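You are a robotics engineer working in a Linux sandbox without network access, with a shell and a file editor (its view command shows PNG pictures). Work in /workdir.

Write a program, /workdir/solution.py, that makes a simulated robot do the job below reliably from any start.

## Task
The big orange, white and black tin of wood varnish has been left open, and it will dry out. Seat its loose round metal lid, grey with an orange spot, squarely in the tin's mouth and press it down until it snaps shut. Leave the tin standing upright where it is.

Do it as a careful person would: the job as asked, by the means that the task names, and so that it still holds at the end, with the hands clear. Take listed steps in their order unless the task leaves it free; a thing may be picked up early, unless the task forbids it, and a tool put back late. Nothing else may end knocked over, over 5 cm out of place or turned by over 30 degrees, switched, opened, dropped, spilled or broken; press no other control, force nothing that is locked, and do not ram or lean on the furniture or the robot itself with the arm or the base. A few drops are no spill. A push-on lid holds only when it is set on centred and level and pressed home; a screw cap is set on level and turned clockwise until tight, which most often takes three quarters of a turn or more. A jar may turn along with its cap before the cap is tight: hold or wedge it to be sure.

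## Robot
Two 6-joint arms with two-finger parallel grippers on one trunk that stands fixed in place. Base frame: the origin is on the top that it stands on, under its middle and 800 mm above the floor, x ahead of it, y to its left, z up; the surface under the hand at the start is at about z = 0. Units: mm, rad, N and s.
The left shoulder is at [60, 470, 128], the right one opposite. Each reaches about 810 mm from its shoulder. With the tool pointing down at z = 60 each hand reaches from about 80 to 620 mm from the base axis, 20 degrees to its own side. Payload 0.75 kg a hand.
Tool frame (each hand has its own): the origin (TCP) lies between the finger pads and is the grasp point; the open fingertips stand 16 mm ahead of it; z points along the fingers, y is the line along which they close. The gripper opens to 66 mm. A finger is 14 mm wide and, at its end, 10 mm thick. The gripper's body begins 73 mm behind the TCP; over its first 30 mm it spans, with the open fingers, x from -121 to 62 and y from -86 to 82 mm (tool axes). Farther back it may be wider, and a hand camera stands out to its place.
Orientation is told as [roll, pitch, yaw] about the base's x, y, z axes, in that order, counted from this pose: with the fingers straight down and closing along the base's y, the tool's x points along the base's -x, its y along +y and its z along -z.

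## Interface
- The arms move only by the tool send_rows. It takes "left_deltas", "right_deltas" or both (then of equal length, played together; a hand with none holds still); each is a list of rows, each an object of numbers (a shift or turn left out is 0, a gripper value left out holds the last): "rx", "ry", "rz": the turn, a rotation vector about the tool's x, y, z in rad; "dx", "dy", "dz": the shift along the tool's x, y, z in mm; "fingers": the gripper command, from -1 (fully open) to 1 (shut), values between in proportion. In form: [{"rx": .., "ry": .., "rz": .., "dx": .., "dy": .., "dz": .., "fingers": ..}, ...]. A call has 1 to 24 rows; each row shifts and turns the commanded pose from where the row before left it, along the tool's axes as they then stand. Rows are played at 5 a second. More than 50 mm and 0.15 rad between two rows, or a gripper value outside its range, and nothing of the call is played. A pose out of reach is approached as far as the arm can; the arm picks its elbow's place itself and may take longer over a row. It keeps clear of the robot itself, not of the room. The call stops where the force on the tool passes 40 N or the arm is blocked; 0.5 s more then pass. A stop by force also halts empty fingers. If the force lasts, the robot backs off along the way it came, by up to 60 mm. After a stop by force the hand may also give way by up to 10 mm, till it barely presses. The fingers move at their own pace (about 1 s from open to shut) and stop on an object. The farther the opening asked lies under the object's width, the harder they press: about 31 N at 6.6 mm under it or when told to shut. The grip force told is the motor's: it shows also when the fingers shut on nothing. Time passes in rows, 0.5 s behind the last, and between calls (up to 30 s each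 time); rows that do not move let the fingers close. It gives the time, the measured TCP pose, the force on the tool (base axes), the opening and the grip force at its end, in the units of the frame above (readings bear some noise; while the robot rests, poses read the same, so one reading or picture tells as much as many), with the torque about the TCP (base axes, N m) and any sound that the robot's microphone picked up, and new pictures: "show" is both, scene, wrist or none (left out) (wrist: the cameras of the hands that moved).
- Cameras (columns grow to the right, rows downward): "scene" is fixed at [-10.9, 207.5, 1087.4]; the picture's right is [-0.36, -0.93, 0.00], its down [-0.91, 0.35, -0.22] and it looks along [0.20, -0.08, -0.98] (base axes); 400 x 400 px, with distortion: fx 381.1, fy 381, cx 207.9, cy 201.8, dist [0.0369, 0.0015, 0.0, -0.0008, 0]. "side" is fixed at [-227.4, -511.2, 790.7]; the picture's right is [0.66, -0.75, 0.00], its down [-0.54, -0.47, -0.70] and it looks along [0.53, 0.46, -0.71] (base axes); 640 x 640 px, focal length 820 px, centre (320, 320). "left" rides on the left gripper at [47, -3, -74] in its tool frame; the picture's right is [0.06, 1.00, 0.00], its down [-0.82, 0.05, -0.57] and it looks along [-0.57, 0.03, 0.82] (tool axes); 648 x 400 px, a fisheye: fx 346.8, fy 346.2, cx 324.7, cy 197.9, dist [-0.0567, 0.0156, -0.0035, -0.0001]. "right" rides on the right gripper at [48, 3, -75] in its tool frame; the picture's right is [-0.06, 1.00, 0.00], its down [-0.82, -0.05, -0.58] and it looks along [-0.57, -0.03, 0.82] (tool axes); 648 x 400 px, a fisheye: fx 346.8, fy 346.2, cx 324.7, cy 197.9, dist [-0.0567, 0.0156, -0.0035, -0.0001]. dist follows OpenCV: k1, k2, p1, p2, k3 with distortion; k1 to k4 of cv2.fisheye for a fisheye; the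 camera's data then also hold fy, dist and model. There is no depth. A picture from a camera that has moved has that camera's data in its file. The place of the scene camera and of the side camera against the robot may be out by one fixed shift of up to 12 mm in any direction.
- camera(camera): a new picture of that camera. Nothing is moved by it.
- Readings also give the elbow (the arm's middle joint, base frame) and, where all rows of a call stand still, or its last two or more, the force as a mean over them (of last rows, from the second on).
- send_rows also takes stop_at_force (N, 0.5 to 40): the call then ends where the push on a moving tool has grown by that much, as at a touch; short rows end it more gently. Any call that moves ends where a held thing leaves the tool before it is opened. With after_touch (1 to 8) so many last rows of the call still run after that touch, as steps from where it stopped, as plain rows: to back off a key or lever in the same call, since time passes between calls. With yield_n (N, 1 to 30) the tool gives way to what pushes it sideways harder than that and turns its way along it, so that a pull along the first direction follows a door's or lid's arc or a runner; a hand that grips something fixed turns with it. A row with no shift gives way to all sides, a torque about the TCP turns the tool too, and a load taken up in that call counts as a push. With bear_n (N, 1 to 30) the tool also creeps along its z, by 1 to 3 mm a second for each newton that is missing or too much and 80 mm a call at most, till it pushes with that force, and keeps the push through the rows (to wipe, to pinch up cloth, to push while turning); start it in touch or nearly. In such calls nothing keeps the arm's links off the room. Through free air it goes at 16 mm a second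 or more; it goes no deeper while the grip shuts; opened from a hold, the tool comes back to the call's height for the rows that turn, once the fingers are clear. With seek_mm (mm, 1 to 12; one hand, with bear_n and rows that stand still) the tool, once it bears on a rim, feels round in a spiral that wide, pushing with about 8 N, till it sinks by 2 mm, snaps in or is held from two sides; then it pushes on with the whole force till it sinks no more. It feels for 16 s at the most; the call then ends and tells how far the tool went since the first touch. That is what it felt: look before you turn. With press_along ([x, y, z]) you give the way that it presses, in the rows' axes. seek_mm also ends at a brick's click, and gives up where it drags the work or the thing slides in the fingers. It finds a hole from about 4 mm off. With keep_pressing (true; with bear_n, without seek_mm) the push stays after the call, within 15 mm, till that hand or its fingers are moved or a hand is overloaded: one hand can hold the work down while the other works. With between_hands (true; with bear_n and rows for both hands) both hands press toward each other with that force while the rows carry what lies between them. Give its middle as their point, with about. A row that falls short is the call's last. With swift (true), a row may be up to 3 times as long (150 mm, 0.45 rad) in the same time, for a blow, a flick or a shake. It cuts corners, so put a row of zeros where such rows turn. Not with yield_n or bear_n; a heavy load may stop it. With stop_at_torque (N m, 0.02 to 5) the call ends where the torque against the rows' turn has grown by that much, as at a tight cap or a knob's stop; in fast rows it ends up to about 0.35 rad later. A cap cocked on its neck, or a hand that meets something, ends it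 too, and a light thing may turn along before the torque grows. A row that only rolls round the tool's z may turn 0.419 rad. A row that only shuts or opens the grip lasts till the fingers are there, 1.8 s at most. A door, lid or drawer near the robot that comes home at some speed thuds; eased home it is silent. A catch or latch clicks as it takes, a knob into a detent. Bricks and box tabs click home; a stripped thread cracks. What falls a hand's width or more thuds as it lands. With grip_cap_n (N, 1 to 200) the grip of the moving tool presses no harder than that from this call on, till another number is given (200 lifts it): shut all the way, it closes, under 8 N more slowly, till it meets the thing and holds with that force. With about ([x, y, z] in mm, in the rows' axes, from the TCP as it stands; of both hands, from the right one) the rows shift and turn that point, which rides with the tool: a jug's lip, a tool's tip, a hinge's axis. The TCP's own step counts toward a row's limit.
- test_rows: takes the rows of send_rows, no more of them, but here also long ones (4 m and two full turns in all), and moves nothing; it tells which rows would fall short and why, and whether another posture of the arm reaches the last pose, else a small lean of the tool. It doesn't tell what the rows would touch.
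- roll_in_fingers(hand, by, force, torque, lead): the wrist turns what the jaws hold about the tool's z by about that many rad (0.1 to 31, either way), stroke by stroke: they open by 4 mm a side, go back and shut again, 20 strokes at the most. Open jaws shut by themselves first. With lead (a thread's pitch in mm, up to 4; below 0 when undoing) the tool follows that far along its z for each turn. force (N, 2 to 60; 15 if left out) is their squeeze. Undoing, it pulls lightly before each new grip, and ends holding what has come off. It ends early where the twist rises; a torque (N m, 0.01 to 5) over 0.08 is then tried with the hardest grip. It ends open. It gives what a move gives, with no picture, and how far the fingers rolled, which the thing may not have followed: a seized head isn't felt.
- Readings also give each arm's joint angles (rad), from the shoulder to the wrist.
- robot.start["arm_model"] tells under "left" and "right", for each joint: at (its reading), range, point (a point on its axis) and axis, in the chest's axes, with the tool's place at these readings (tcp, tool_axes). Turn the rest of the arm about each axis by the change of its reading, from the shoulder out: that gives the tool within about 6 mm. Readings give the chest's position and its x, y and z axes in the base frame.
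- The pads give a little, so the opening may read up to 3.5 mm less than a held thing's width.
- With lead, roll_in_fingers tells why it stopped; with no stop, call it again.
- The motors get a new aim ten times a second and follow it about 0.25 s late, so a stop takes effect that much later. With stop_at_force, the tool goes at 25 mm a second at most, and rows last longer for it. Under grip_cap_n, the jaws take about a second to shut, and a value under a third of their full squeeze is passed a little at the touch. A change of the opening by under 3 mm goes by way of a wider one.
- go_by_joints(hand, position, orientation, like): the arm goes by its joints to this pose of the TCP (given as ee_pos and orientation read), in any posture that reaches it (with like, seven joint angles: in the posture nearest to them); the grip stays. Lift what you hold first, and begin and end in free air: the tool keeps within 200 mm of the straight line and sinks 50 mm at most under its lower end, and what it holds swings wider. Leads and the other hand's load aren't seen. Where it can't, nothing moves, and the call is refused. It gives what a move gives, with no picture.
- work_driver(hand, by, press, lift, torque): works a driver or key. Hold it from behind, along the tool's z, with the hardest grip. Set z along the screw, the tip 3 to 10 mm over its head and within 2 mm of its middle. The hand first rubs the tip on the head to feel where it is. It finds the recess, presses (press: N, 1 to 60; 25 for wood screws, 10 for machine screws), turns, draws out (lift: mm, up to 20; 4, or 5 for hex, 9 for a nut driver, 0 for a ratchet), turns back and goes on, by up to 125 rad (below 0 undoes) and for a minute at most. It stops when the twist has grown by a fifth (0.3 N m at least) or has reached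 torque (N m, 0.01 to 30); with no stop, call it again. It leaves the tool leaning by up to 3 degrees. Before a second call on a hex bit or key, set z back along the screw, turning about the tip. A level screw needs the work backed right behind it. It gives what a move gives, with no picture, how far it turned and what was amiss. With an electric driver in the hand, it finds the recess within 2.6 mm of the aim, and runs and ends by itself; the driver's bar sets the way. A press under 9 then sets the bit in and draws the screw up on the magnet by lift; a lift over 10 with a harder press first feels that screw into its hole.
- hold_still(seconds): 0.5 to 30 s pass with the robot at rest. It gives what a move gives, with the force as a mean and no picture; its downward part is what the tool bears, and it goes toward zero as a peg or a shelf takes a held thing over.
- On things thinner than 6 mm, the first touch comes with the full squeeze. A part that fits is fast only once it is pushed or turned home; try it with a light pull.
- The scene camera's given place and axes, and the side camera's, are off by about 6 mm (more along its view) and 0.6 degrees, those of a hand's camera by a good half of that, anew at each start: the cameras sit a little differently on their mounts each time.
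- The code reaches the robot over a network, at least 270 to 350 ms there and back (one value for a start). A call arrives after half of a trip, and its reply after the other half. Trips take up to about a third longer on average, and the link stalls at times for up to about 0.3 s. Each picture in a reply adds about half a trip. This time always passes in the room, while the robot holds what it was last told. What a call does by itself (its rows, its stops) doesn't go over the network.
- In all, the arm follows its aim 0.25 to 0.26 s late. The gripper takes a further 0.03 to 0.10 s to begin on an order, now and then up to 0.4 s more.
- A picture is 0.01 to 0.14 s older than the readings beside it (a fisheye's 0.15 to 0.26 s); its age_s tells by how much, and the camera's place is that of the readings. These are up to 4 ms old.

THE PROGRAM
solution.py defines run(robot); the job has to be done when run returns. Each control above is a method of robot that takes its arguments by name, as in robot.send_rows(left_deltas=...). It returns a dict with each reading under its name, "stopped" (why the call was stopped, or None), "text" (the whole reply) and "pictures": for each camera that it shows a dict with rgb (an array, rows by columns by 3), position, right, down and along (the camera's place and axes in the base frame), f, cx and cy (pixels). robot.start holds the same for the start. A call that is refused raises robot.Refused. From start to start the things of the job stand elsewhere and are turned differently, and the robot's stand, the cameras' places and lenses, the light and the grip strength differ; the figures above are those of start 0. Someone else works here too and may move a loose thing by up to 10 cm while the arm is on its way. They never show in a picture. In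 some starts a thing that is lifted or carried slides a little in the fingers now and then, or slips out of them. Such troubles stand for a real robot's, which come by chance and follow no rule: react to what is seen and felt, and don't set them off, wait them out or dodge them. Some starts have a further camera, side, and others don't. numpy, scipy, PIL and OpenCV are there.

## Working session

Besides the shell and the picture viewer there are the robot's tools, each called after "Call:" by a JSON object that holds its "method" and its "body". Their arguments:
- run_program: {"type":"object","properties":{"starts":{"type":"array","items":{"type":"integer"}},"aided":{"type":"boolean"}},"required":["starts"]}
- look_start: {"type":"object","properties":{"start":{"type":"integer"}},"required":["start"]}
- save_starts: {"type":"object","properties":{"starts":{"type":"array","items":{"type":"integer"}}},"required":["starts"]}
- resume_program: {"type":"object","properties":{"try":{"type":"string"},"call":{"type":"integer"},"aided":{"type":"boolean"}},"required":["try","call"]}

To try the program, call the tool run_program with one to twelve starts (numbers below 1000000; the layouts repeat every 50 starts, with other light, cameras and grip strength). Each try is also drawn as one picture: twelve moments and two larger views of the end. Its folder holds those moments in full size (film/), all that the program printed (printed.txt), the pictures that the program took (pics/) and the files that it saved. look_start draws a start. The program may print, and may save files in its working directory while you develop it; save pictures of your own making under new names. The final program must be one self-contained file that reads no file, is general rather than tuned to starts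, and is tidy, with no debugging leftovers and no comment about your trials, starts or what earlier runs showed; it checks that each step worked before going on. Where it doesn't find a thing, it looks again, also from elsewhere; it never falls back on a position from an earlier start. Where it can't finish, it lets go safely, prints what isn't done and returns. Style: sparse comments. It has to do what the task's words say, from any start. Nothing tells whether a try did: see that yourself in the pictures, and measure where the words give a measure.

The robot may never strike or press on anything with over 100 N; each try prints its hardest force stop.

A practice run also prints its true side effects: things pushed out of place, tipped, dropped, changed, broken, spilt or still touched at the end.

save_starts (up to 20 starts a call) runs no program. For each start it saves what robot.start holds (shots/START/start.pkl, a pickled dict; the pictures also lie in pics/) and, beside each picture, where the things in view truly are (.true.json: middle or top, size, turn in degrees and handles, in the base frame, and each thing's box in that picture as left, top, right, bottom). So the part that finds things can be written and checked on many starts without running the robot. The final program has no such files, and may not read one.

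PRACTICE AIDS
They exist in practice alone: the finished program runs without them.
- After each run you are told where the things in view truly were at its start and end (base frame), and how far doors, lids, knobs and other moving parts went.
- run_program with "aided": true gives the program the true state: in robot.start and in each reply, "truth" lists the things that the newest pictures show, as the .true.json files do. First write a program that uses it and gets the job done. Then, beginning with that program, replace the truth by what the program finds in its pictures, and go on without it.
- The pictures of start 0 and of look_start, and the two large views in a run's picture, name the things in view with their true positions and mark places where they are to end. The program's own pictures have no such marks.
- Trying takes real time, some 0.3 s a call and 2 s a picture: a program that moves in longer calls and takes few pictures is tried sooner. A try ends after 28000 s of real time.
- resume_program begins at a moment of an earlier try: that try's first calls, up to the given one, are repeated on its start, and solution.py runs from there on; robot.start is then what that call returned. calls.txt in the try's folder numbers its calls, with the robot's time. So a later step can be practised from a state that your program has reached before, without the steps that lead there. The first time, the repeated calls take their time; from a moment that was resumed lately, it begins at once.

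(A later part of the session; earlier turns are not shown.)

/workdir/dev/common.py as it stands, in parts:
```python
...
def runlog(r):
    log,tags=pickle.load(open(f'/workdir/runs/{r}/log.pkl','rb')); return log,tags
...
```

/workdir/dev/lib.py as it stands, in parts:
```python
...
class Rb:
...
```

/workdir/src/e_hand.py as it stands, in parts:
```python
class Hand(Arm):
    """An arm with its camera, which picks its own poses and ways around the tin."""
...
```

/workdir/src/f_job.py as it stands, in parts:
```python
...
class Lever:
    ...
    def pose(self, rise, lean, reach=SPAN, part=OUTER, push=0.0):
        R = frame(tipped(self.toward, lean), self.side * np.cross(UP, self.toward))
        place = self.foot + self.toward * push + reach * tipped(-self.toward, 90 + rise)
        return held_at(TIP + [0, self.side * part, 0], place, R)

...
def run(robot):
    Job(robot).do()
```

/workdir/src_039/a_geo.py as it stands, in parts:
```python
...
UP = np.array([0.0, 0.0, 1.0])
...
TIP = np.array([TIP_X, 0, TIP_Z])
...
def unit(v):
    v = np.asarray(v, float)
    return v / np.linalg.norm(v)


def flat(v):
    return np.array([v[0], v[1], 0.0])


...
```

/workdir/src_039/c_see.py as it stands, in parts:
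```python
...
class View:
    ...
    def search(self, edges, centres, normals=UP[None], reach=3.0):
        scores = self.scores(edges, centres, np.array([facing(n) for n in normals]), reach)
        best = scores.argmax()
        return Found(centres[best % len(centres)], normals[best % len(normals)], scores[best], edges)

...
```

```bash
cd /workdir; cat dev/sq.py; ls runs | tail -30; cat runs/042_start25233/stages.txt; cat src/e_hand.py; cat src/b_arm.py
```

```text
import glob,re,sys,numpy as np
for f in sorted(sum([glob.glob('../runs/%s*/stages.txt'%a) for a in sys.argv[1:]],[])):
    seq=[];pend=False;home=''
    for l in open(f).read().splitlines():
        w=l.split()
        if not w: continue
        if w[0]=='HEARD': pend=True
        elif w[0]=='STOP': seq.append('STOP')
        elif w[0] in('centre','press','put_back','lay','drag','raise_flat','take_leaning'):
            seq.append(w[0][:2]+('!' if pend else '')); pend=False
        elif w[0]=='survey':
            m=re.search(r'F \[\s*(\S+)\s+(\S+)\s+120',l)
            if m: seq.append('%.1f'%np.hypot(float(m[1]),float(m[2])))
    print(f.split('/')[2][9:],' '.join(seq))
040_start522
040_start544
040_start549
040_start556
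040_start558
040_start572
041_start24005
041_start24110
041_start24229
041_start24332
041_start24433
041_start24539
041_start24648
041_start24749
041_start24845
041_start24937
041_start25026
041_start25102
042_start25233
042_start25332
042_start25410
042_start25530
042_start25635
042_start25736
042_start25805
042_start25929
042_start26043
042_start26112
042_start26221
042_start26306
prepare 8 off [-0.  -0.1 -0.1 -3.   0.7 -2.4]
survey 10 F [  34.3 -145.3    3. ] t0 home [ 0.5 -1.1]
look_close 13 fix [-1.9  2.6 -0.1] 0.84
drag 21 
survey 24 F [  29.7 -108.7    3. ] t0 home [ 0.3 -1. ]
look_close 27 fix [-1.2  2.5 -0.6] 0.86
raise_flat 43 open 2.3
lay 52 
survey 55 F [  7.  -29.7 120. ] t0 home [-6.8 24.3]
look_close 56 fix [-0.7  2.  -1.2] 0.92
centre 61 
survey 63 F [ -0.9  -7.4 120. ] t0 home [-7.2 31.5]
look_close 64 fix [ 0.8  2.3 -1.8] 0.92
centre 69 
survey 72 F [ -2.5  -5.1 120. ] t0 home [-6.2 40.1]
look_close 73 fix [ 1.   1.7 -0.5] 0.92
centre 78 
survey 80 F [ -0.1   0.3 120. ] t0 home [-2.6 46.8]
prepare 88 off [-0.  -0.1 -0.5 -0.2 -1.  -3.7]
survey 89 F [ -0.3   0.4 120. ] t0 home [-2.1 46.1]
look_close 90 fix [0.2 0.1 0.2] 0.92
HEARD 96 snap
press 102 
survey 104 F [ -0.1   0.4 120. ] t0 home [-2.3 45.9]
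look_close 105 fix [-0.1 -0.6  1.4] 0.92
put_back 110 
survey 112 F [ -0.4   0.4 120. ] t0 home [-0.9 -4.2]
class Hand(Arm):
    """An arm with its camera, which picks its own poses and ways around the tin."""

    CAMERA = np.array([48.0, 3.0, -75.0])
    SIGHT = frame([-np.sin(0.28), 0, np.cos(0.28)], [1, 0, 0])

    def __init__(self, robot, side):
        super().__init__(robot, side)
        self.mount = np.zeros(3)
        self.load = np.zeros((0, 3))

    def points(self, poses, width):
        shape = np.vstack([hand_points(width), self.load])
        return np.array([p + shape @ R.T for p, R in poses])

    def strain(self, poses, width, least=0.03):
        """How near some poses come to the joints' ends and to the robot itself; infinite if too near."""
        joints = np.array([self.ik(p, R) for p, R in poses])
        margin = min(map(self.margin, joints))
        if margin < least or np.abs(np.diff(joints, axis=0)).max(initial=0) > 2:
            return np.inf
        x, y, z = self.points(poses, width).reshape(-1, 3).T
        post = np.hypot(x + POST_SLANT * np.maximum(z - 100, 0), y) - np.interp(z, (65, 110), (POST_R, 22))
        gap = min(post.min(), np.hypot(x - self.shoulder[0], y - self.shoulder[1]).min() - 80)
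        return np.inf if gap < 15 else 5 * max(0, 0.4 - margin) + max(0, 50 - gap) / 25

    def lacking(self, pose):
        return max(0, SAFE_Z - self.points([pose], MAX_OPEN)[..., 2].min())

    def raised(self, p, R):
        return p + UP * self.lacking((p, R)), R

    def sweep(self, p, R):
        """The way to a pose by the joints, over the top of the things on the table."""
        goal, way = self.nearest(p, R), []
        for s in np.linspace(0, 1, int(np.linalg.norm(goal - self.aim) / 0.11) + 2)[1:]:
            q = self.aim + (goal - self.aim) * s
            for _ in range(3):
                q[:3] += (self.ik(*self.raised(*self.fk(q))) - q)[:3] * 0.7
            way.append(self.near(*self.fk(q)))
        return way

    def travel(self, p, R, width=None, **options):
        if self.lacking(self.goal()) > 5:
            self.move(*self.raised(*self.goal()), step=20)
        above = self.raised(p, R)
        if not np.isfinite(self.strain(self.sweep(*above), self.width, -0.1)):
            self.follow(self.sweep(*self.rest()))
        self.follow(self.sweep(*above) + self.line(p, R, 12, above), width, **options)

    def rest(self):
        return self.shoulder + [250, -20 * np.sign(self.shoulder[1]), 180], frame(-UP, [-1, 0, 0])

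    def aimed(self, target, direction, distance, roll):
        R = frame(direction, heading(roll)) @ self.SIGHT.T
        return target - direction * distance - R @ self.CAMERA, R

    def holds(self):
        return self.width == 0 and 1.2 < self.read("opening") < 9

    def view(self, reply=None):
        reply = reply or self.reply
        (p0, R0), (p, R) = self.told(reply), self.pose(reply)
        view = View(reply["pictures"][self.side], p - R @ R0.T @ p0 + R @ self.mount, R @ R0.T)
        half = reply[f"{self.side}_opening"] / 2
        finger = [(x, half + y, TIP_Z - d)
                  for d in (0, 45) for x in (-2 - 0.17 * d, 9 + 0.33 * d) for y in (0, 2 + 0.55 * d)]
        for part in (np.array(finger), block((-20, 24), (half, half + 42), (-60, -42))):
            for side in (-1, 1):
                view = view.without(p + part * [1, side, 1] @ R.T, 4)
        return view

    def find_mount(self, replies):
        """Where the camera truly sits, from where it sees the fingertips."""
        shifts = []
        for reply in replies:
            p, R = self.told(reply)
            view = View(reply["pictures"][self.side], -R.T @ p, R.T)
            edges = finger_edges(reply[f"{self.side}_opening"])
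            rough = view.search(edges, grid(np.zeros(3), 11, 1, np.arange(-10.5, 11, 1.5)), reach=0.8)
            tips = view.fit(edges, rough, 1e-4, reaches=(1.2, 0.8, 0.6, 0.6))
            if tips.score > 0.75:
                shifts.append(-tips.centre)
        if shifts:
            self.mount = np.median(shifts, 0)

    def find_offsets(self, replies, near, covered, lift, lean):
        """Fits the joints' offsets to several looks at the tin. Returns the tin's place, and their spread in mm."""
        marks = []
        for reply in replies:
            view, (p, R) = self.view(reply), self.pose(reply)
            for k, found in enumerate(find_tin(view, near, 30 + lift, lift, lean, covered)):
                if found and found.score > 0.5:
                    ray = unit(found.centre - view.eye)
                    marks.append((k, self.joints(reply) - self.offset, (found.centre - p) @ R, found.normal @ R, ray))
        if len(marks) < 2:
            raise Setback("the hand's camera doesn't find the tin")

        def misses(x):
            out = []
            for k, q, centre, normal, ray in marks:
                p, R = self.fk(q + x[:6])
                miss = p + R @ centre - np.r_[x[6 + 2 * k:8 + 2 * k], TIN_H + k * FACE_Z]
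                out += [(miss - ray * (miss @ ray) / 2) / 2, (R @ normal)[:2] / (0.06 if ray[2] < -0.92 else 0.02)]
            return np.concatenate(out)

        def errors(x):
            out, likely = misses(x), [0.02, 0.02, 0.02, 0.06, 0.04, 0.06]
            return np.r_[out / (1 + out ** 2 / 2) ** 0.25, x[:6] / likely, (x[6:8] - x[8:]) / 100]

        x = least_squares(errors, np.r_[self.offset, near[:2], near[:2]], x_scale="jac").x
        self.aim = self.aim + x[:6] - self.offset
        self.offset = x[:6]
        spread = np.sort(2 * np.linalg.norm(misses(x).reshape(-1, 5)[:, :3], axis=1))
        return np.r_[x[6:8], TIN_H], spread[-1 - len(marks) // 4]



def block(xs, ys, zs):
    axes = [np.linspace(a, b, int((b - a) / 25) + 2) for a, b in (xs, ys, zs)]
    return np.stack(np.meshgrid(*axes), -1).reshape(-1, 3)


HAND_BODY = np.vstack([
    block((-38, 38), (-86, 86), (-100, -73)),
    block((35, 62), (-14, 14), (-90, -62)),
    block((-121, -40), (-25, 25), (-140, -85)),
    block((-35, 35), (-35, 35), (-260, -100)),
])


def hand_points(width):
    fingers = [(x, side * y, TIP_Z - d)
               for d in (0, 8, 16, 28, 42, 57, 75) for side in (-1, 1)
               for x in (-2 - 0.17 * d, TIP_X, 9 + 0.33 * d)
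               for y in (width / 2, width / 2 + TIP_T + 0.47 * min(d, 57))]
    return np.vstack([fingers, HAND_BODY])


class Arm:
    """One arm: its kinematics, and moves that allow for the lag of its joints."""

    PLAY = np.array([3.5, 17.5, 9.0, 4.0, 5.0, 4.5]) / 1000
    LOW = np.array([-2.9, -1.55, -1.2, -2.98, 0.15, -2.98])
    HIGH = np.array([2.9, 1.35, 1.25, 2.98, 2.16, 2.98])
    FLANGE = np.array([[0.0, 0, 1], [0, 1, 0], [-1, 0, 0]])

    def __init__(self, robot, side):
        self.robot, self.side, self.reply = robot, side, robot.start
        model = robot.start["arm_model"][side]
        joints = np.array(model["point"])
        self.shoulder = joints[1] + robot.start["chest position"]
        self.upper = np.linalg.norm(joints[3] - joints[1])
        self.fore = np.linalg.norm(joints[5] - joints[3])
        self.hand = np.linalg.norm(model["tcp"] - joints[5])
        self.offset = np.zeros(6)  # the true joint angles less those read
        self.bias = np.zeros(6)
        self.width = MAX_OPEN
        self.heard = ""
        self.anchor()

    def anchor(self):
        self.sent = self.told(self.reply)
        self.aim = self.joints()
        self.slack = np.zeros(6)

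    def read(self, name):
        return self.reply[f"{self.side}_{name}"]

    def told(self, reply):
        R = Rotation.from_euler("xyz", reply[f"{self.side}_orientation"]).as_matrix()
        return np.array(reply[f"{self.side}_ee_pos"], float), R @ np.diag([-1.0, 1, -1])

    def joints(self, reply=None):
        return self.ik(*self.told(reply or self.reply)) + self.offset

    def pose(self, reply=None):
        return self.fk(self.joints(reply))

    def goal(self):
        return self.fk(self.aim)

    def links(self, q):
        swing = turn([0, 0, q[0]])
        elbow = self.shoulder + swing @ turn([0, q[1], 0])[:, 2] * self.upper
        fore = swing @ turn([0, q[1] + q[2], 0])
        R = fore @ Rotation.from_euler("XYX", q[3:]).as_matrix() @ self.FLANGE
        return elbow, elbow + fore[:, 0] * self.fore, R

    def fk(self, q):
        _, wrist, R = self.links(q)
        return wrist + R[:, 2] * self.hand, R

    def ik(self, p, R):
        a, b = self.upper, self.fore
        w = p - R[:, 2] * self.hand - self.shoulder
        d = np.clip(np.linalg.norm(w), 20, a + b - 0.01)
        q0 = bearing(w)
        q1 = np.arctan2(np.hypot(w[0], w[1]), w[2]) - np.arccos((a * a + d * d - b * b) / (2 * a * d))
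        q2 = np.arcsin((a * a + b * b - d * d) / (2 * a * b))
        G = (turn([0, 0, q0]) @ turn([0, q1 + q2, 0])).T @ R @ self.FLANGE.T
        bend = np.arccos(np.clip(G[0, 0], -1, 1))
        return np.array([q0, q1, q2, np.arctan2(G[1, 0], -G[2, 0]), bend, np.arctan2(G[0, 1], G[0, 2])])

    def margin(self, q):
        both = np.array([q, q - self.offset])
        return min((both - self.LOW).min(), (self.HIGH - both).min())

    def nearest(self, p, R, spare=0.0, like=0.0):
        """The joints for a pose; where they run out, the tool tilts instead."""
        low, high = self.LOW + self.offset.clip(0) + spare, self.HIGH + self.offset.clip(None, 0) - spare
        for _ in range(6):
            q = np.clip(like + wrapped(self.ik(p, R) - like), low, high)
            R = self.fk(q)[1]
        return q

    def near(self, p, R):
        return self.fk(self.nearest(p, R, 0.12))

    def rows_to(self, p, R):
        q = self.nearest(p, R, like=self.aim)
        self.slack = np.clip(self.slack + (q - self.aim) / 0.0005, -1, 1)
        self.aim = q
        p, R = self.fk(q - self.offset + self.PLAY * self.slack + self.bias)
        p0, R0 = self.sent
        spin = turn_of(R0.T @ R)
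        n = int(max(np.linalg.norm(p - p0) / 49, np.linalg.norm(spin) / 0.148)) + 1
        self.sent = p, R
        rows = []
        for k in range(n):
            step = np.r_[(R0 @ turn(spin * k / n)).T @ (p - p0) / n, spin / n]
            rows.append(dict(zip(("dx", "dy", "dz", "rx", "ry", "rz"), map(float, step))))
        return rows

    def follow(self, poses, width=None, wait=0, touching=False, show=None, **options):
        """Plays poses, one a row. Moves in free air teach the bias of the joints."""
        rows = [row for p, R in poses for row in self.rows_to(p, R)]
        rows += [{"dx": 0.0} for _ in range(wait)]
        if width is not None:
            self.width = width
            rows[0]["fingers"] = float(1 - 2 * width / MAX_OPEN)
        while rows:
            part, rows = rows[:24], rows[24:]
            if show and not rows:
                options["show"] = show
            try:
                self.reply = self.robot.send_rows(**{f"{self.side}_deltas": part}, **options)
            except self.robot.Refused as refusal:
                self.anchor()
                raise Setback(f"a move was refused: {refusal}")
            self.heard += str(self.reply.get("heard") or "")
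            if self.reply["stopped"] or "out of reach" in self.reply["text"]:
                self.anchor()
                raise Setback(f"the arm was stopped: {self.reply['stopped'] or 'out of reach'}")
        if poses and not touching:
            self.bias = np.clip(self.bias + 0.7 * (self.aim - self.joints()), -0.03, 0.03)

    def line(self, p, R=None, step=30.0, start=None):
        p0, R0 = start or self.goal()
        spin = turn_of(R0.T @ (R0 if R is None else R))
        n = int(max(np.linalg.norm(p - p0) / step, np.linalg.norm(spin) / min(0.12, step / 100))) + 1
        return [(p0 + (p - p0) * k / n, R0 @ turn(spin * k / n)) for k in range(1, n + 1)]

    def move(self, p, R=None, step=30.0, **options):
        self.follow(self.line(np.asarray(p, float), R, step), **options)

    def shift(self, by, step=30.0, **options):
        self.move(self.goal()[0] + by, None, step, **options)

    def grip(self, width, **options):
        rows = int(abs(width - self.read("opening")) / 13) + 3
        self.follow([], width=width, wait=rows, **options)

    def lag(self):
        return self.goal()[0] - self.pose()[0]

    def stride(self):
        """A step down that adds a few newtons to a touch, by how much the arm gives in this posture."""
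        elbow, wrist, _ = self.links(self.aim)
        levers = [apart(self.goal()[0], joint) for joint in (self.shoulder, elbow, wrist)]
        return float(np.clip(np.square(levers) @ (2.8 / np.array([265e3, 227e3, 37e3])), 1.0, 2.1))

    def touch_down(self, reach):
        """Sinks in short steps until the tool rests on something. Returns the force read before that."""
        stride, lags, forces = self.stride(), [self.lag()[2]], [self.read("ft_force")[2]]
        for _ in range(int(reach / stride)):
            self.shift(-UP * stride, touching=True)
            lags.append(self.lag()[2])
            forces.append(self.read("ft_force")[2])
            unloaded, held_up = np.median(forces[:-1]), max(lags) - lags[-1] > 1.25 * stride
            if forces[-1] - unloaded > (3 if held_up else 7):
                return unloaded
        raise Setback("the fingers found nothing under them")

    def bear_down(self, force):
        """Sinks on in short steps until the force reads that high."""
        for _ in range(16):
            if self.read("ft_force")[2] > force:
                return
            self.shift(-UP * 0.7 * self.stride(), touching=True)

    def relax(self):
        """Makes the place that the tool has come to its goal."""
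        self.aim = self.ik(self.pose()[0], self.goal()[1])
```

```bash
cd /workdir; cat dev/spy.py; cat dev/lib.py; cat dev/q13.py; cat dev/xc.py
```

```text
import pickle, time, traceback
np.set_printoptions(precision=1, suppress=True, linewidth=200)
class Spy:
    def __init__(s,r): s.r=r; s.start=r.start; s.Refused=r.Refused; s.log=[r.start]; s.tags=[]; s.lines=[]
    def __getattr__(s,n):
        def f(*a,**k):
            rep=getattr(s.r,n)(*a,**k); s.log.append(rep)
            if rep.get('stopped'): print('STOP',len(s.log)-1,rep['stopped'][:100]); s.lines.append('STOP %d %s'%(len(s.log)-1,rep['stopped'][:100]))
            if rep.get('heard'): s.lines.append('HEARD %d %s'%(len(s.log)-1,rep['heard']))
            return rep
        return f
    def thing(s,name):
        for rep in s.log[::-1]:
            for t in (rep.get('truth') or []):
                if t['name']==name: return t
def _wrap(name):
    f=getattr(Job,name)
    def g(self,*a,**k):
        b=self.robot; n0=len(b.log); r=None
        st=(self.arm.offset.copy(),self.arm.mount.copy(),self.tin,self.scene_shift.copy())
        try:
            r=f(self,*a,**k); return r
        finally:
            b.tags.append((name,n0,len(b.log)-1,st)); m=''
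            T,L=b.thing('wood varnish tin'),b.thing('lid')
            if name=='prepare': m='off %s'%np.degrees(self.arm.offset)
            if name=='survey' and r:
                m='%s %s t%.0f home %s'%('F' if r.edges is LID_FACE else 'B',r.centre-flat(self.tin),np.degrees(np.arccos(r.normal[2])),(self.tin-self.home)[:2])
                if T and L: m+=' | %s t%d'%(np.array(L['centre'])-flat(T['centre']),L['tilt'])
            if name=='look_close' and r: m='fix %s %.2f'%(r.centre-a[0].centre,r.score)
            if name in('raise_flat','take_leaning'): m='open %.1f'%self.arm.read('opening')
            b.lines.append('%s %d %s'%(name,len(b.log)-1,m))
    setattr(Job,name,g)
for _n in ('prepare','survey','look_close','drag','raise_flat','take_leaning','lay','centre','press','put_back'): _wrap(_n)
_run=run
def run(robot):
    b=Spy(robot)
    try: _run(b)
    except Exception: traceback.print_exc(limit=-4); print(traceback.format_exc(limit=-4))
    open('stages.txt','w').write('\n'.join(b.lines)+'\n'); print(' '.join(t[0][:4] for t in b.tags if t[0] not in('survey','look_close','prepare')))
    pickle.dump((b.log,b.tags),open('log.pkl','wb'))
from common import *
import time
for f in sorted(glob.glob('../src/[a-z]_*.py')): exec(open(f).read())
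np.set_printoptions(precision=1, suppress=True, linewidth=200)
STARTS=(1,4,6,13,16,19,24,25,44,49)
class Rb:
    def __init__(s,start): s.start=start
def draw(im,v,e,f,col,k=1):
    P=f.centre+e.at@facing(f.normal).T
    for u,ok in zip(v.project(P),v.shows(P)):
        if ok: cv2.circle(im,tuple(int(round((a+.5)*k-.5)) for a in u),1,col,-1)
def lidnormal(t,tin):
    if t['tilt']<5 or t['tilt']>175: return UP
    u=unit(flat(np.array(t['centre'])-tin)); a=np.radians(t['tilt']); return u*np.sin(a)+UP*np.cos(a)
def replay(r):
    log,tags=runlog(r); return log,tags
def hand_at(log,st):
    H=Hand(Rb(log[0]),'right'); H.offset,H.mount=st[0],st[1]; return H
def pics(log,a=0,b=None):
    return [i for i in range(a,(b or len(log)-1)+1) if 'right' in (log[i].get('pictures') or {})]
from lib import *
np.set_printoptions(precision=3)
log,tags=runlog('041_start24433')
H=Hand(Rb(log[0]),'left')
def rd(r,s='left'):
    j=np.array(r[s+'_joint angles']); return np.array([j[0],j[1]+0.198,1.769-j[3],j[4],j[5],j[6]])
for i in (0,60,61,62,63,64,65,66,69,70,71,72):
    r=log[i]; q=H.ik(*H.told(r)); print(i,q,np.abs(q)-np.abs(rd(r)))
for run in('041_start24110','041_start24332'):
    log,tags=runlog(run); print(open('../runs/%s/stages.txt'%run).read().split('lay')[1][:900])
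    for t in tags:
        if t[0] in('centre','press'):
            s='left' if run[-1]=='2' else 'right'; H=Hand(Rb(log[0]),s); H.offset=t[3][0]
            for i in range(max(t[1],t[2]-(4 if t[0]=='centre' else 12)),t[2]+1):
                if s+'_ee_pos' in log[i]:
                    p,R=H.pose(log[i]); print(t[0],i,np.round(p+R@TIP-t[3][2],1),np.round(R[:,2],2),np.round(R[:,0],1),np.round(log[i][s+'_ft_force']),log[i].get('heard') or '')


LEAN=[12]
def strokes(self, angles, clear):
    meet = np.sqrt(TIN_R ** 2 - (MAX_OPEN / 2) ** 2)
    for a, flip in itertools.product(angles, (1,-1)):
        out = heading(a)
        p, R = held_at([1-5*flip, 0, TIP_Z], self.tin + out * meet - UP * 10, frame(tipped(-out, LEAN[0]), flip * out))
        start, end = p + out * clear, p - out * 4
        c,plan=self.stroke(0.3 * (flip < 0), (start, R), (end, R), MAX_OPEN)
        yield a,c+self.arm.strain([held_at(TIP,self.tin-R[:,2]*110,R)],MAX_OPEN),plan
def wipe(self, lid, start, end, slope):
    arm, (p, R), end = self.arm, start, end[0]
    fix = self.look_close(lid, held_at(TIP, lid.centre - R[:, 2] * 110, R), MAX_OPEN).centre - lid.centre
    arm.move(p + fix + UP * 45, R, step=20)
    arm.move(p + fix, step=10)
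    self.nudged, self.hint = 60, None
    ahead = unit(end - p)
    arm.move(end + fix, step=3, wait=1, touching=True)
    arm.shift(ahead * np.clip(arm.lag() @ ahead, 0, 8), step=3, wait=1, touching=True)
    a=bool(arm.heard); p0=arm.pose()[0]
    arm.shift((UP + ahead*slope) * 21, step=3, touching=True)
    d=arm.pose()[0]-p0
    return '!'*a+('^' if arm.heard and not a else ''), d@ahead
def do(self):
    rng=np.random.default_rng(int(abs(self.robot.start['right_ee_pos'][0])*10+self.robot.start['right_ft_force'][0]*10+50))
    self.prepare(); arm=self.arm; b=self.robot
    def tru():
        T,L=b.thing('wood varnish tin'),b.thing('lid'); return np.subtract(L['centre'],T['centre'])[:2],L['foot_top_z'][0]
    lid=self.survey(); out=[]
    for k in range(7):
        jut=flat(lid.centre-self.tin); t0=self.tin; clear=np.linalg.norm(jut)+14
        if k%2==0:
            slope=rng.choice([0,.15])
            plans=[(c+4*abs(wrapped(a-bearing(jut))),p) for a,c,p in strokes(self,bearing(jut)+np.array([0,-.3,.3,-.6,.6,-.9,.9]),clear)]
        else:
            slope=1.0
            S=list(strokes(self,np.arange(12)*np.pi/6,clear))
            plans=[(c+rng.random()+min(c2 for a2,c2,_ in S if abs(wrapped(a2-a-np.pi))<.1)+(heading(a)@(self.home-self.tin))/15,p) for a,c,p in S]
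        try: start,end=self.best(plans,'x')
        except Setback: out.append('none'); continue
        u=unit(flat(start[0]-end[0]))
        mark,drift=wipe(self,lid,start,end,slope); lid=self.survey(); d=lid.centre-self.tin
        out.append('%s%s %.1f>%.1f,%.1f d%.0f%s'%({0:'V',.15:'S',1:'X'}[slope],'+-'[int(start[1][:,0]@u<0)],jut@u,d@u,d@np.cross(UP,u),drift,mark))
        if 'snap' in arm.heard: break
    before=tru(); was=arm.heard; arm.heard=''
    self.press(lid); lid=self.survey()
    print(' | '.join(out)); print('X press',was,before,'>',arm.heard,tru())
Job.do=do
```

```bash
cd /workdir/dev; python3 sq.py 041; cat q14.py; diff ../src_039/f_job.py ../src/f_job.py | head -120
```

```text
24005 ta la la 18.8 18.5 ce 2.0 pr! 0.4 pu 0.8
24110 dr ra la 30.8 ce! 2.2 ce 2.0 pr 2.2 pu 2.3
24229 ta la 35.5 ce 0.7 pr! 0.4
24332 dr ra la 36.1 36.1 ce 1.5 pr 1.4 pu 1.4
24433 dr ra la 28.9 28.3 ce 28.2 ce
24539 dr ra la 30.9 ce 0.3 pr! 0.2 pu 0.4
24648 dr ra la 33.8 ce 0.6 pr! 0.6 pu 0.5
24749 45.2 ce 1.5 pr! 0.3 pu 0.4
24845 ta la 31.3 ce 1.2 pr! 0.4
24937 dr ra la 27.7 ce 0.5 pr! 0.5 pu 0.9
25026 dr dr dr ra la 25.8 ce 0.6 pr! 0.5 pu 0.2
25102 dr ra la 27.2 ce 0.4 pr! 0.2 pu 0.5
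from lib import *
import pickle
rows=[]
for d in sorted(glob.glob('../runs/03[1-9]*')+glob.glob('../runs/04*')+glob.glob('../runs/029*')+glob.glob('../runs/030*')):
    run=d.split('/')[-1]
    try: log,tags=runlog(run)
    except Exception: continue
    snap=[i for i,r in enumerate(log) if 'snap' in str(r.get('heard'))]; snap=snap[0] if snap else 10**6
    pr=[t for t in tags if t[0]=='press']
    if not pr: continue
    t=pr[0]; s=max(('left','right'),key=lambda s:np.linalg.norm(np.subtract(log[t[2]][s+'_ee_pos'],log[t[2]-1][s+'_ee_pos'])))
    H=Hand(Rb(log[0]),s); H.offset=t[3][0]
    def tip(i): p,R=H.pose(log[i]); return p+R@TIP
    idx=[i for i in range(t[1],t[2]) if s+'_ft_force' in log[i] and log[i][s+'_ft_force'][2]>13]
    if not idx: continue
    z0=tip(idx[0])[2]-4
    for t in tags:
        if t[0]!='look_close' or t[2]>snap or not np.allclose(t[3][0],H.offset): continue
        k=t[2]+2
        if k+3>=len(log) or any(s+'_opening' not in log[i] for i in range(k,k+4)) or log[k+1][s+'_opening']<60 or abs(tip(k)[2]-107)>15: continue
        R=H.pose(log[k+1])[1]; u=tip(k+1)-tip(k); L=np.hypot(*u[:2]); u=unit(flat(u))
        lean=np.degrees(np.arcsin(R[:,2]@u)); flip=-np.sign(R[:,0]@u)
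        rows.append((run,lean,flip,L,z0-tip(k)[2],z0-tip(k+1)[2],z0-tip(k+2)[2],snap-k if snap<=k+3 else 0,log[k+1][s+'_ft_force'][2],log[k+2][s+'_ft_force'][2],apart(tip(k+1),tip(k+2))))
pickle.dump(rows,open('q14.pkl','wb'))
for lo,hi in((-5,3),(3,9.5),(9.5,13),(13,40)):
  for fl in(1,-1):
    X=sorted([r for r in rows if lo<=r[1]<hi and r[2]==fl and r[3]>21],key=lambda r:r[6])
    print(lo,hi,fl,len(X),' '.join('%.0f%s'%(r[6],'Q'*(r[7]>0)) for r in X))
for r in rows:
    if r[7] and r[1]>3: print(r[0],np.round(r[1:],1))
211c211
<         self.arm.travel(*pose, width=width, wait=2, show="wrist")
---
>         self.arm.travel(*self.arm.near(*pose), width=width, wait=2, show="wrist")
372c372
<                 hover = arm.fk(arm.nearest(p + heading(azimuth) * 60 + UP * 110 + R[:, 0] * 17, R, 0.05))
---
>                 hover = arm.near(p + heading(azimuth) * 60 + UP * 110 + R[:, 0] * 17, R)
380,381c380,381
<         tin = find_tin(arm.view().without(p + arm.load @ R.T, 6), self.tin, 120, 12, 0.04, False)[0]
<         if not tin:
---
>         tin = fit_open(arm.view().without(p + arm.load @ R.T, 6), self.tin, 120, 12, 0.04)
>         if tin.score < 0.42:
383,384c383,385
<         if not tin or not arm.holds():
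<             raise Setback("the tin isn't where it was" if arm.holds() else "the lid has slipped out")
---
>             raise Setback("the tin isn't where it was")
>         if not arm.holds():
>             raise Setback("the lid has slipped out")
411c412
<         """Pushes from one pose to another, at the height of the rim."""
---
>         """Pushes from one pose to another, just under the rim. Returns the direction."""
420c421
<         arm.shift(-ahead * 18, step=4)
---
>         return ahead
423c424
<         """Strokes in which the open fingers push a jutting lid until both meet the tin.
---
>         """Strokes in which the open fingers push a jutting lid in, until both their tips meet the tin.
425c426
<         They rise, and the fingertips lead, so that the lid isn't pressed down yet. Less lead brings it farther in.
---
>         The tips lead, so that the lid stays loose and a little short of the mouth while the tin is felt.
428c429
<         for swerve, flip in itertools.product((0, -0.3, 0.3, -0.6, 0.6), (1, -1)):
---
>         for swerve, flip, lean in itertools.product((0, -0.3, 0.3, -0.6, 0.6), (1, -1), (18, 13)):
430c431
<             R = frame(tipped(-out, max(9 - 2 * self.strokes, 3)), flip * out)
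---
>             R = frame(tipped(-out, lean), flip * out)
432,433c433
<             start, end = p + (out - UP / 6) * clear, p - (out - UP / 6) * 4
<             yield self.stroke(4 * abs(swerve) + 0.3 * (flip < 0), (start, R), (end, R), MAX_OPEN)
---
>             yield self.stroke(4 * abs(swerve) + (18 - lean) / 4, (p + out * clear, R), (p - out * 4, R), MAX_OPEN)
439c439
<         """Squares the lid with the rim, or first draws it over to a side where that can be done."""
---
>         """Squares the lid with the rim, or first draws it round to a side where that can be done."""
442a443
>             self.arm.shift(UP * 21, step=3, touching=True)  # the rising tips leave the lid flush with the wall
445c446,447
<         way = min((heading(angle) * 14 for angle in np.arange(12) * np.pi / 6), key=self.awkward) - jut
---
>         sides = [heading(bearing(jut) + swing) * 25 for swing in np.radians([45, -45, 70, -70, 95, -95])]
>         way = min(sides, key=self.awkward) - jut
479c481,482
<         self.push(lid, *self.best(plans, "slide the tin back"), 0)
---
>         ahead = self.push(lid, *self.best(plans, "slide the tin back"), 0)
>         self.arm.shift(-ahead * 18, step=4)
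489,491c492,496
<         offset = apart(lid.centre, self.tin)
<         self.shut = self.pressed = self.pressed and is_on_tin(lid) and offset < 6
<         if self.change_hands(480 if is_on_tin(lid) else 600):
---
>         offset, on_tin = apart(lid.centre, self.tin), is_on_tin(lid)
>         self.shut = self.pressed = self.pressed and on_tin and offset < 6
>         juts = on_tin and not self.shut and offset > min(1.8 + 0.4 * self.strokes, 3.2)
>         far_will_do = not on_tin or juts and self.awkward(lid.centre - self.tin) < 2
>         if self.change_hands(600 if far_will_do else 480):
493c498
<         if not is_on_tin(lid):
---
>         if not on_tin:
495c500
<         elif not self.shut and offset > 2.4:
---
>         elif juts:
```

```bash
cd /workdir/dev; cat > q15.py <<'EOF'
from lib import *
import re
def strokes(run):
    log,tags=runlog(run)
    offs={}
    for l in open('../runs/%s/stages.txt'%run):
        m=re.search(r'survey (\d+) F \[\s*(\S+)\s+(\S+)\s+120.*home \[\s*(\S+)\s+(\S+?)\s*\]',l)
        if m: offs[int(m[1])]=np.array([float(m[2]),float(m[3]),0]),np.array([float(m[4]),float(m[5]),0])
    for t in tags:
        if t[0]!='centre': continue
        e=t[2]
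        s=max(('left','right'),key=lambda s:np.linalg.norm(np.subtract(log[e].get(s+'_ee_pos',[0]*3),log[e-1].get(s+'_ee_pos',[0]*3))))
        if log[e][s+'_opening']<60: continue
        H=Hand(Rb(log[0]),s); H.offset=t[3][0]
        def tip(i): p,R=H.pose(log[i]); return p+R@TIP
        k=e-3
        R=H.pose(log[k+1])[1]; u=unit(flat(tip(k+1)-tip(k)))
        lean=np.degrees(np.arcsin(R[:,2]@u)); flip=-np.sign(R[:,0]@u)
        nxt=[i for i in offs if i>e]; prv=[i for i in offs if i<=t[1]]
        if not nxt: continue
        a,b=offs[max(prv)],offs[min(nxt)]
        print(run[9:],s[0],'lean %.0f flip %+d'%(lean,flip),'z',np.round([tip(i)[2]-117 for i in range(k,e+1)]),'adv',np.round([(tip(i+1)-tip(i))@u for i in range(k,e)],1),'F',np.round([-np.dot(log[i][s+'_ft_force'],u) for i in range(k,e+1)]),'| %.1f > %.1f %.1f tin %.1f'%(-a[0]@u,-b[0]@u,b[0]@np.cross(UP,u),(b[1]-a[1])@u), '!' if any('snap' in str(log[i].get('heard')) for i in range(k,e+1)) else '')
for a in sys.argv[1:]:
    for d in sorted(glob.glob('../runs/%s*'%a)):
        try: strokes(d.split('/')[-1])
        except Exception as ex: print(d,ex)
EOF
sed -i '1a import sys' q15.py; OMP_NUM_THREADS=1 python3 q15.py 041 042
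```

```text
24005 l lean 12 flip +1 z [-15. -14. -13.   8.] adv [34.4  2.9  5.2] F [ 4. 21. 21. -0.] | 18.5 > -1.5 1.3 tin 9.6 
24110 r lean 11 flip +1 z [-13. -14. -14.   0.] adv [46.3  3.2  0.2] F [-3. 15. 16.  3.] | 30.8 > 2.1 0.7 tin 8.4 !
24110 r lean 11 flip +1 z [-10.  -9. -10.  11.] adv [17.3  2.3  1.3] F [-3. 17. 17. -2.] | 2.2 > 2.0 -0.4 tin 4.6 
24229 r lean 11 flip +1 z [-14. -14. -15.   6.] adv [51.7  1.8  1.8] F [-2. 19. 20.  1.] | 35.5 > -0.5 0.5 tin 6.1 
24433 l lean -6 flip +1 z [ 65. 144. 173.  63.] adv [  78.6  208.6 -322.5] F [-25.  15.   9. -19.] | 26.1 > 26.1 10.7 tin 0.4 
24539 r lean 11 flip +1 z [-14. -11. -11.  12.] adv [49.8  1.4  2.5] F [ 0.  6.  7. -1.] | 30.9 > 0.1 0.3 tin 8.1 
24648 r lean 11 flip +1 z [-15. -16. -16.   4.] adv [50.2  1.1  2. ] F [-2. 12. 14.  2.] | 33.8 > -0.5 -0.4 tin 0.9 
24749 r lean 12 flip +1 z [-11. -12. -12.   9.] adv [62.1  2.4  4.4] F [ 5. 18. 19. -1.] | 45.2 > -1.5 -0.1 tin 8.3 
24845 r lean 12 flip +1 z [-13. -13. -12.   9.] adv [46.5  4.4  4.5] F [ 1. 10. 10.  1.] | 31.3 > -0.9 0.8 tin 8.7 
24937 r lean 11 flip +1 z [-15. -15. -14.   7.] adv [42.1  4.1  4.1] F [-1. 14. 14.  1.] | 27.6 > -0.3 0.4 tin 7.7 
25026 r lean 12 flip +1 z [-12. -10. -10.  11.] adv [43.4  1.2  2.1] F [-1.  6.  7.  1.] | 25.8 > -0.2 0.6 tin 8.1 
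25102 r lean 11 flip +1 z [-15. -13. -13.   9.] adv [45.6  2.   3.1] F [ 2. 12. 12. -1.] | 27.1 > -0.4 0.1 tin 7.0 
25233 r lean 18 flip +1 z [-13. -12. -12.   7.] adv [47.8  1.5  1.7] F [-1. 17. 17. -0.] | 30.5 > 7.0 2.7 tin 7.1 
25233 r lean 18 flip +1 z [-12. -13. -12.   7.] adv [24.9  1.9  0.3] F [-1. 19. 18. -2.] | 7.4 > 5.1 2.5 tin 8.6 
25233 r lean 18 flip +1 z [-12. -10. -11.   8.] adv [22.4  1.3  1.7] F [-1. 19. 11. -1.] | 5.7 > -0.2 0.2 tin 7.6 
25332 r lean 18 flip +1 z [-13. -13. -13.   5.] adv [52.6  0.2 -0.1] F [-1. 19. 15.  0.] | 33.2 > 6.6 5.8 tin 4.6 
25332 r lean 18 flip +1 z [-11. -11. -11.   8.] adv [28.6  0.1  1.2] F [-1. 19. 17. -2.] | 8.4 > -0.4 0.4 tin 4.0 
25410 r lean 17 flip +1 z [-16. -17. -17.   4.] adv [49.2  1.5  2. ] F [-1. 14. 15.  3.] | 33.2 > 7.6 0.8 tin 7.3 
25410 r lean 17 flip +1 z [-15. -15. -15.   6.] adv [23.5  2.7  1.9] F [-3. 16. 16.  2.] | 7.6 > 5.2 -0.6 tin 5.6 
25410 r lean 17 flip +1 z [-14. -14. -14.   7.] adv [20.4  4.3  2.5] F [-3. 15. 16.  1.] | 5.2 > -0.2 1.4 tin 7.4 
25530 r lean 18 flip +1 z [-13. -13. -13.   8.] adv [54.4  0.3  1.2] F [-3. 19. 18.  2.] | 35.5 > 7.3 -0.7 tin 5.4 
25530 r lean 17 flip -1 z [-8. -8. -8. 12.] adv [23.2  2.1  2.7] F [-2. 19. 18.  1.] | 7.3 > -1.6 0.3 tin 4.0 
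25635 r lean 17 flip -1 z [ -8. -11. -11.   7.] adv [45.5  2.1  2.1] F [-1. 16. 18. -0.] | 29.3 > 0.1 1.2 tin 4.6 
25736 r lean 18 flip +1 z [-13. -14. -14.   5.] adv [49.   2.2  1.9] F [-2. 17. 19.  0.] | 32.7 > -6.9 1.8 tin 2.6 
25805 r lean 17 flip -1 z [-10. -10.  -9.   9.] adv [63.6  2.4  3.6] F [-2. 13. 13.  0.] | 49.0 > -0.8 1.0 tin 5.3 
25929 r lean 17 flip -1 z [-10. -12. -12.  10.] adv [43.3  2.5  3.3] F [-3. 17. 17.  2.] | 27.4 > -0.6 0.3 tin 4.4 
26043 r lean 18 flip +1 z [-16. -14. -14.   8.] adv [48.8  2.6  0.8] F [-2. 15. 16.  0.] | 32.9 > -0.5 -0.3 tin 7.8 
26112 r lean 18 flip +1 z [-14. -14. -14.   9.] adv [51.1  2.   1.1] F [ 0. 13. 12.  1.] | 33.4 > 6.5 3.5 tin 5.8 
26112 r lean 18 flip +1 z [-16. -14. -14.  10.] adv [25.3  2.3  1.6] F [ 0. 14. 16. -0.] | 7.4 > 8.2 2.1 tin 4.3 
26112 r lean 18 flip +1 z [-15. -15. -15.   9.] adv [26.4  0.4 -0.1] F [-0. 16. 14. -1.] | 8.5 > 6.3 2.4 tin 2.4 
26112 r lean 18 flip +1 z [-14. -15. -15.   8.] adv [25.6  0.4  1.4] F [-2. 15. 13. -1.] | 6.7 > 0.4 -0.3 tin 5.0 
26221 r lean 18 flip +1 z [-12. -11. -11.  10.] adv [36.2  3.4  2.6] F [ 0.  5.  7. -0.] | 21.7 > -0.0 -0.2 tin 9.0 
26306 r lean 18 flip -1 z [ -9. -11. -11.  11.] adv [66.2  1.9  1.3] F [-1.  6.  6.  1.] | 49.4 > 7.7 1.3 tin 4.0 
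26306 r lean 17 flip -1 z [-10.  -9.  -8.  13.] adv [24.   1.9  4. ] F [-2.  8.  9. -0.] | 7.8 > -0.9 0.9 tin 4.6 
```

```bash
cd /workdir; cat runs/042_start26112/stages.txt | head -40; cat runs/042_start26221/stages.txt; cat runs/042_start25805/stages.txt; cat runs/042_start25805/printed.txt runs/042_start26221/printed.txt
```

```text
prepare 7 off [-0.  -0.8 -0.6  2.7  1.   2.3]
survey 8 F [139.1 -31.2   3. ] t1 home [1.5 2.1]
look_close 10 fix [-0.7  0.4  1. ] 0.95
drag 17 
survey 19 F [112.8 -22.3   3. ] t0 home [0.8 1.5]
look_close 22 fix [ 1.4 -1.2  1.2] 0.77
raise_flat 36 open 2.2
lay 45 
survey 48 F [ 22.  -25.1 120. ] t1 home [-11.9   1.3]
look_close 49 fix [-2.4 -0.2 -2.3] 0.92
centre 54 
survey 56 F [  1.5  -7.2 120. ] t0 home [-16.3   5.2]
look_close 57 fix [-2.3 -1.6 -1.8] 0.92
centre 62 
survey 64 F [ -0.4  -8.5 120. ] t0 home [-18.2   9.2]
look_close 65 fix [-2.4 -1.  -2.3] 0.92
centre 70 
survey 72 F [ -2.6  -6.2 120. ] t0 home [-22.9  11.8]
look_close 73 fix [ 2.  -0.5 -2. ] 0.92
centre 78 
survey 80 F [  0.1  -0.5 120. ] t0 home [-22.6  17. ]
look_close 81 fix [1.  1.1 1.5] 0.92
HEARD 87 snap
press 92 
survey 94 F [ -0.1   0.3 120. ] t0 home [-21.1  17.1]
put_back 94 
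survey 95 F [ -0.1   0.1 120. ] t0 home [-20.9  17.1]
put_back 95 
survey 96 F [  0.1   0.1 120. ] t0 home [-21.6  16.1]
put_back 96 
survey 97 F [ -0.1   0.1 120. ] t0 home [-21.2  16.7]
put_back 97 
survey 98 F [ -0.2   0.3 120. ] t0 home [-21.2  15.6]
put_back 98 
survey 99 F [ -0.3   0.1 120. ] t0 home [-20.3  17.7]
prepare 7 off [-0.  -0.5 -0.5 -1.8 -2.8  0.1]
survey 9 F [113.5 -71.3   3. ] t0 home [1.2 0.2]
look_close 11 fix [-0.7  2.5  0.2] 0.92
drag 21 
survey 23 F [ 99.2 -59.4   3. ] t0 home [1.3 0.6]
look_close 25 fix [-0.4  3.   0.5] 0.86
raise_flat 41 open 2.5
STOP 47 stopped in row 1 (right hand): the force on the tool passed its limit at 50 N (the readings are from
lay 47 
survey 51 F [ 19.8  -9.  120. ] t1 home [-18.5   8.5]
look_close 52 fix [-1.9  1.6 -0.4] 0.92
centre 57 
survey 59 F [  0.1   0.2 120. ] t0 home [-26.1  13.4]
look_close 60 fix [-0.4  0.2  0.5] 0.92
HEARD 65 snap
press 70 
survey 72 F [ -0.1   0.2 120. ] t0 home [-25.7  13.5]
look_close 73 fix [-0.5  0.5  1.2] 0.92
put_back 78 
survey 80 F [ -0.1   0.2 120. ] t1 home [-3.1  1.2]
prepare 8 off [ 0.  -0.4  0.1 -0.1  1.5  2.5]
survey 16 F [ 32.7 -62.2  51.2] t71 home [1.7 1. ]
look_close 17 fix [ 1.8 -0.7 -1.7] 0.87
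take_leaning 22 open 2.5
lay 32 
survey 42 F [70.9 14.3 48.5] t67 home [1.8 0.6]
look_close 43 fix [-0.6 -0.9  0.3] 0.84
take_leaning 48 open 2.6
lay 58 
survey 61 F [ 28.8 -39.7 120. ] t1 home [ 1.1 -0.3]
look_close 62 fix [-1.5  0.1 -0.6] 0.92
centre 67 
survey 69 F [ -1.3   0.1 120. ] t0 home [-2.  4.]
prepare 77 off [-0.  -0.3 -0.  -0.6  2.6 -2.2]
survey 78 F [ -0.8   0.1 120. ] t0 home [-2.5  3.4]
look_close 79 fix [0.3 0.5 0.7] 0.92
HEARD 85 snap
press 92 
survey 94 F [ -0.2   0.6 120. ] t0 home [-1.5  2.7]
The lid is shut.
take lay take lay cent pres
STOP 47 stopped in row 1 (right hand): the force on the tool passed its limit at 50 N (the readings are from
Setback: the arm was stopped: stopped in row 1 (right hand): the force on the tool passed its limit at 50 N (the readings are from after the stop); the commanded pose is now the measured one
The lid is shut.
drag rais lay cent pres put_
```

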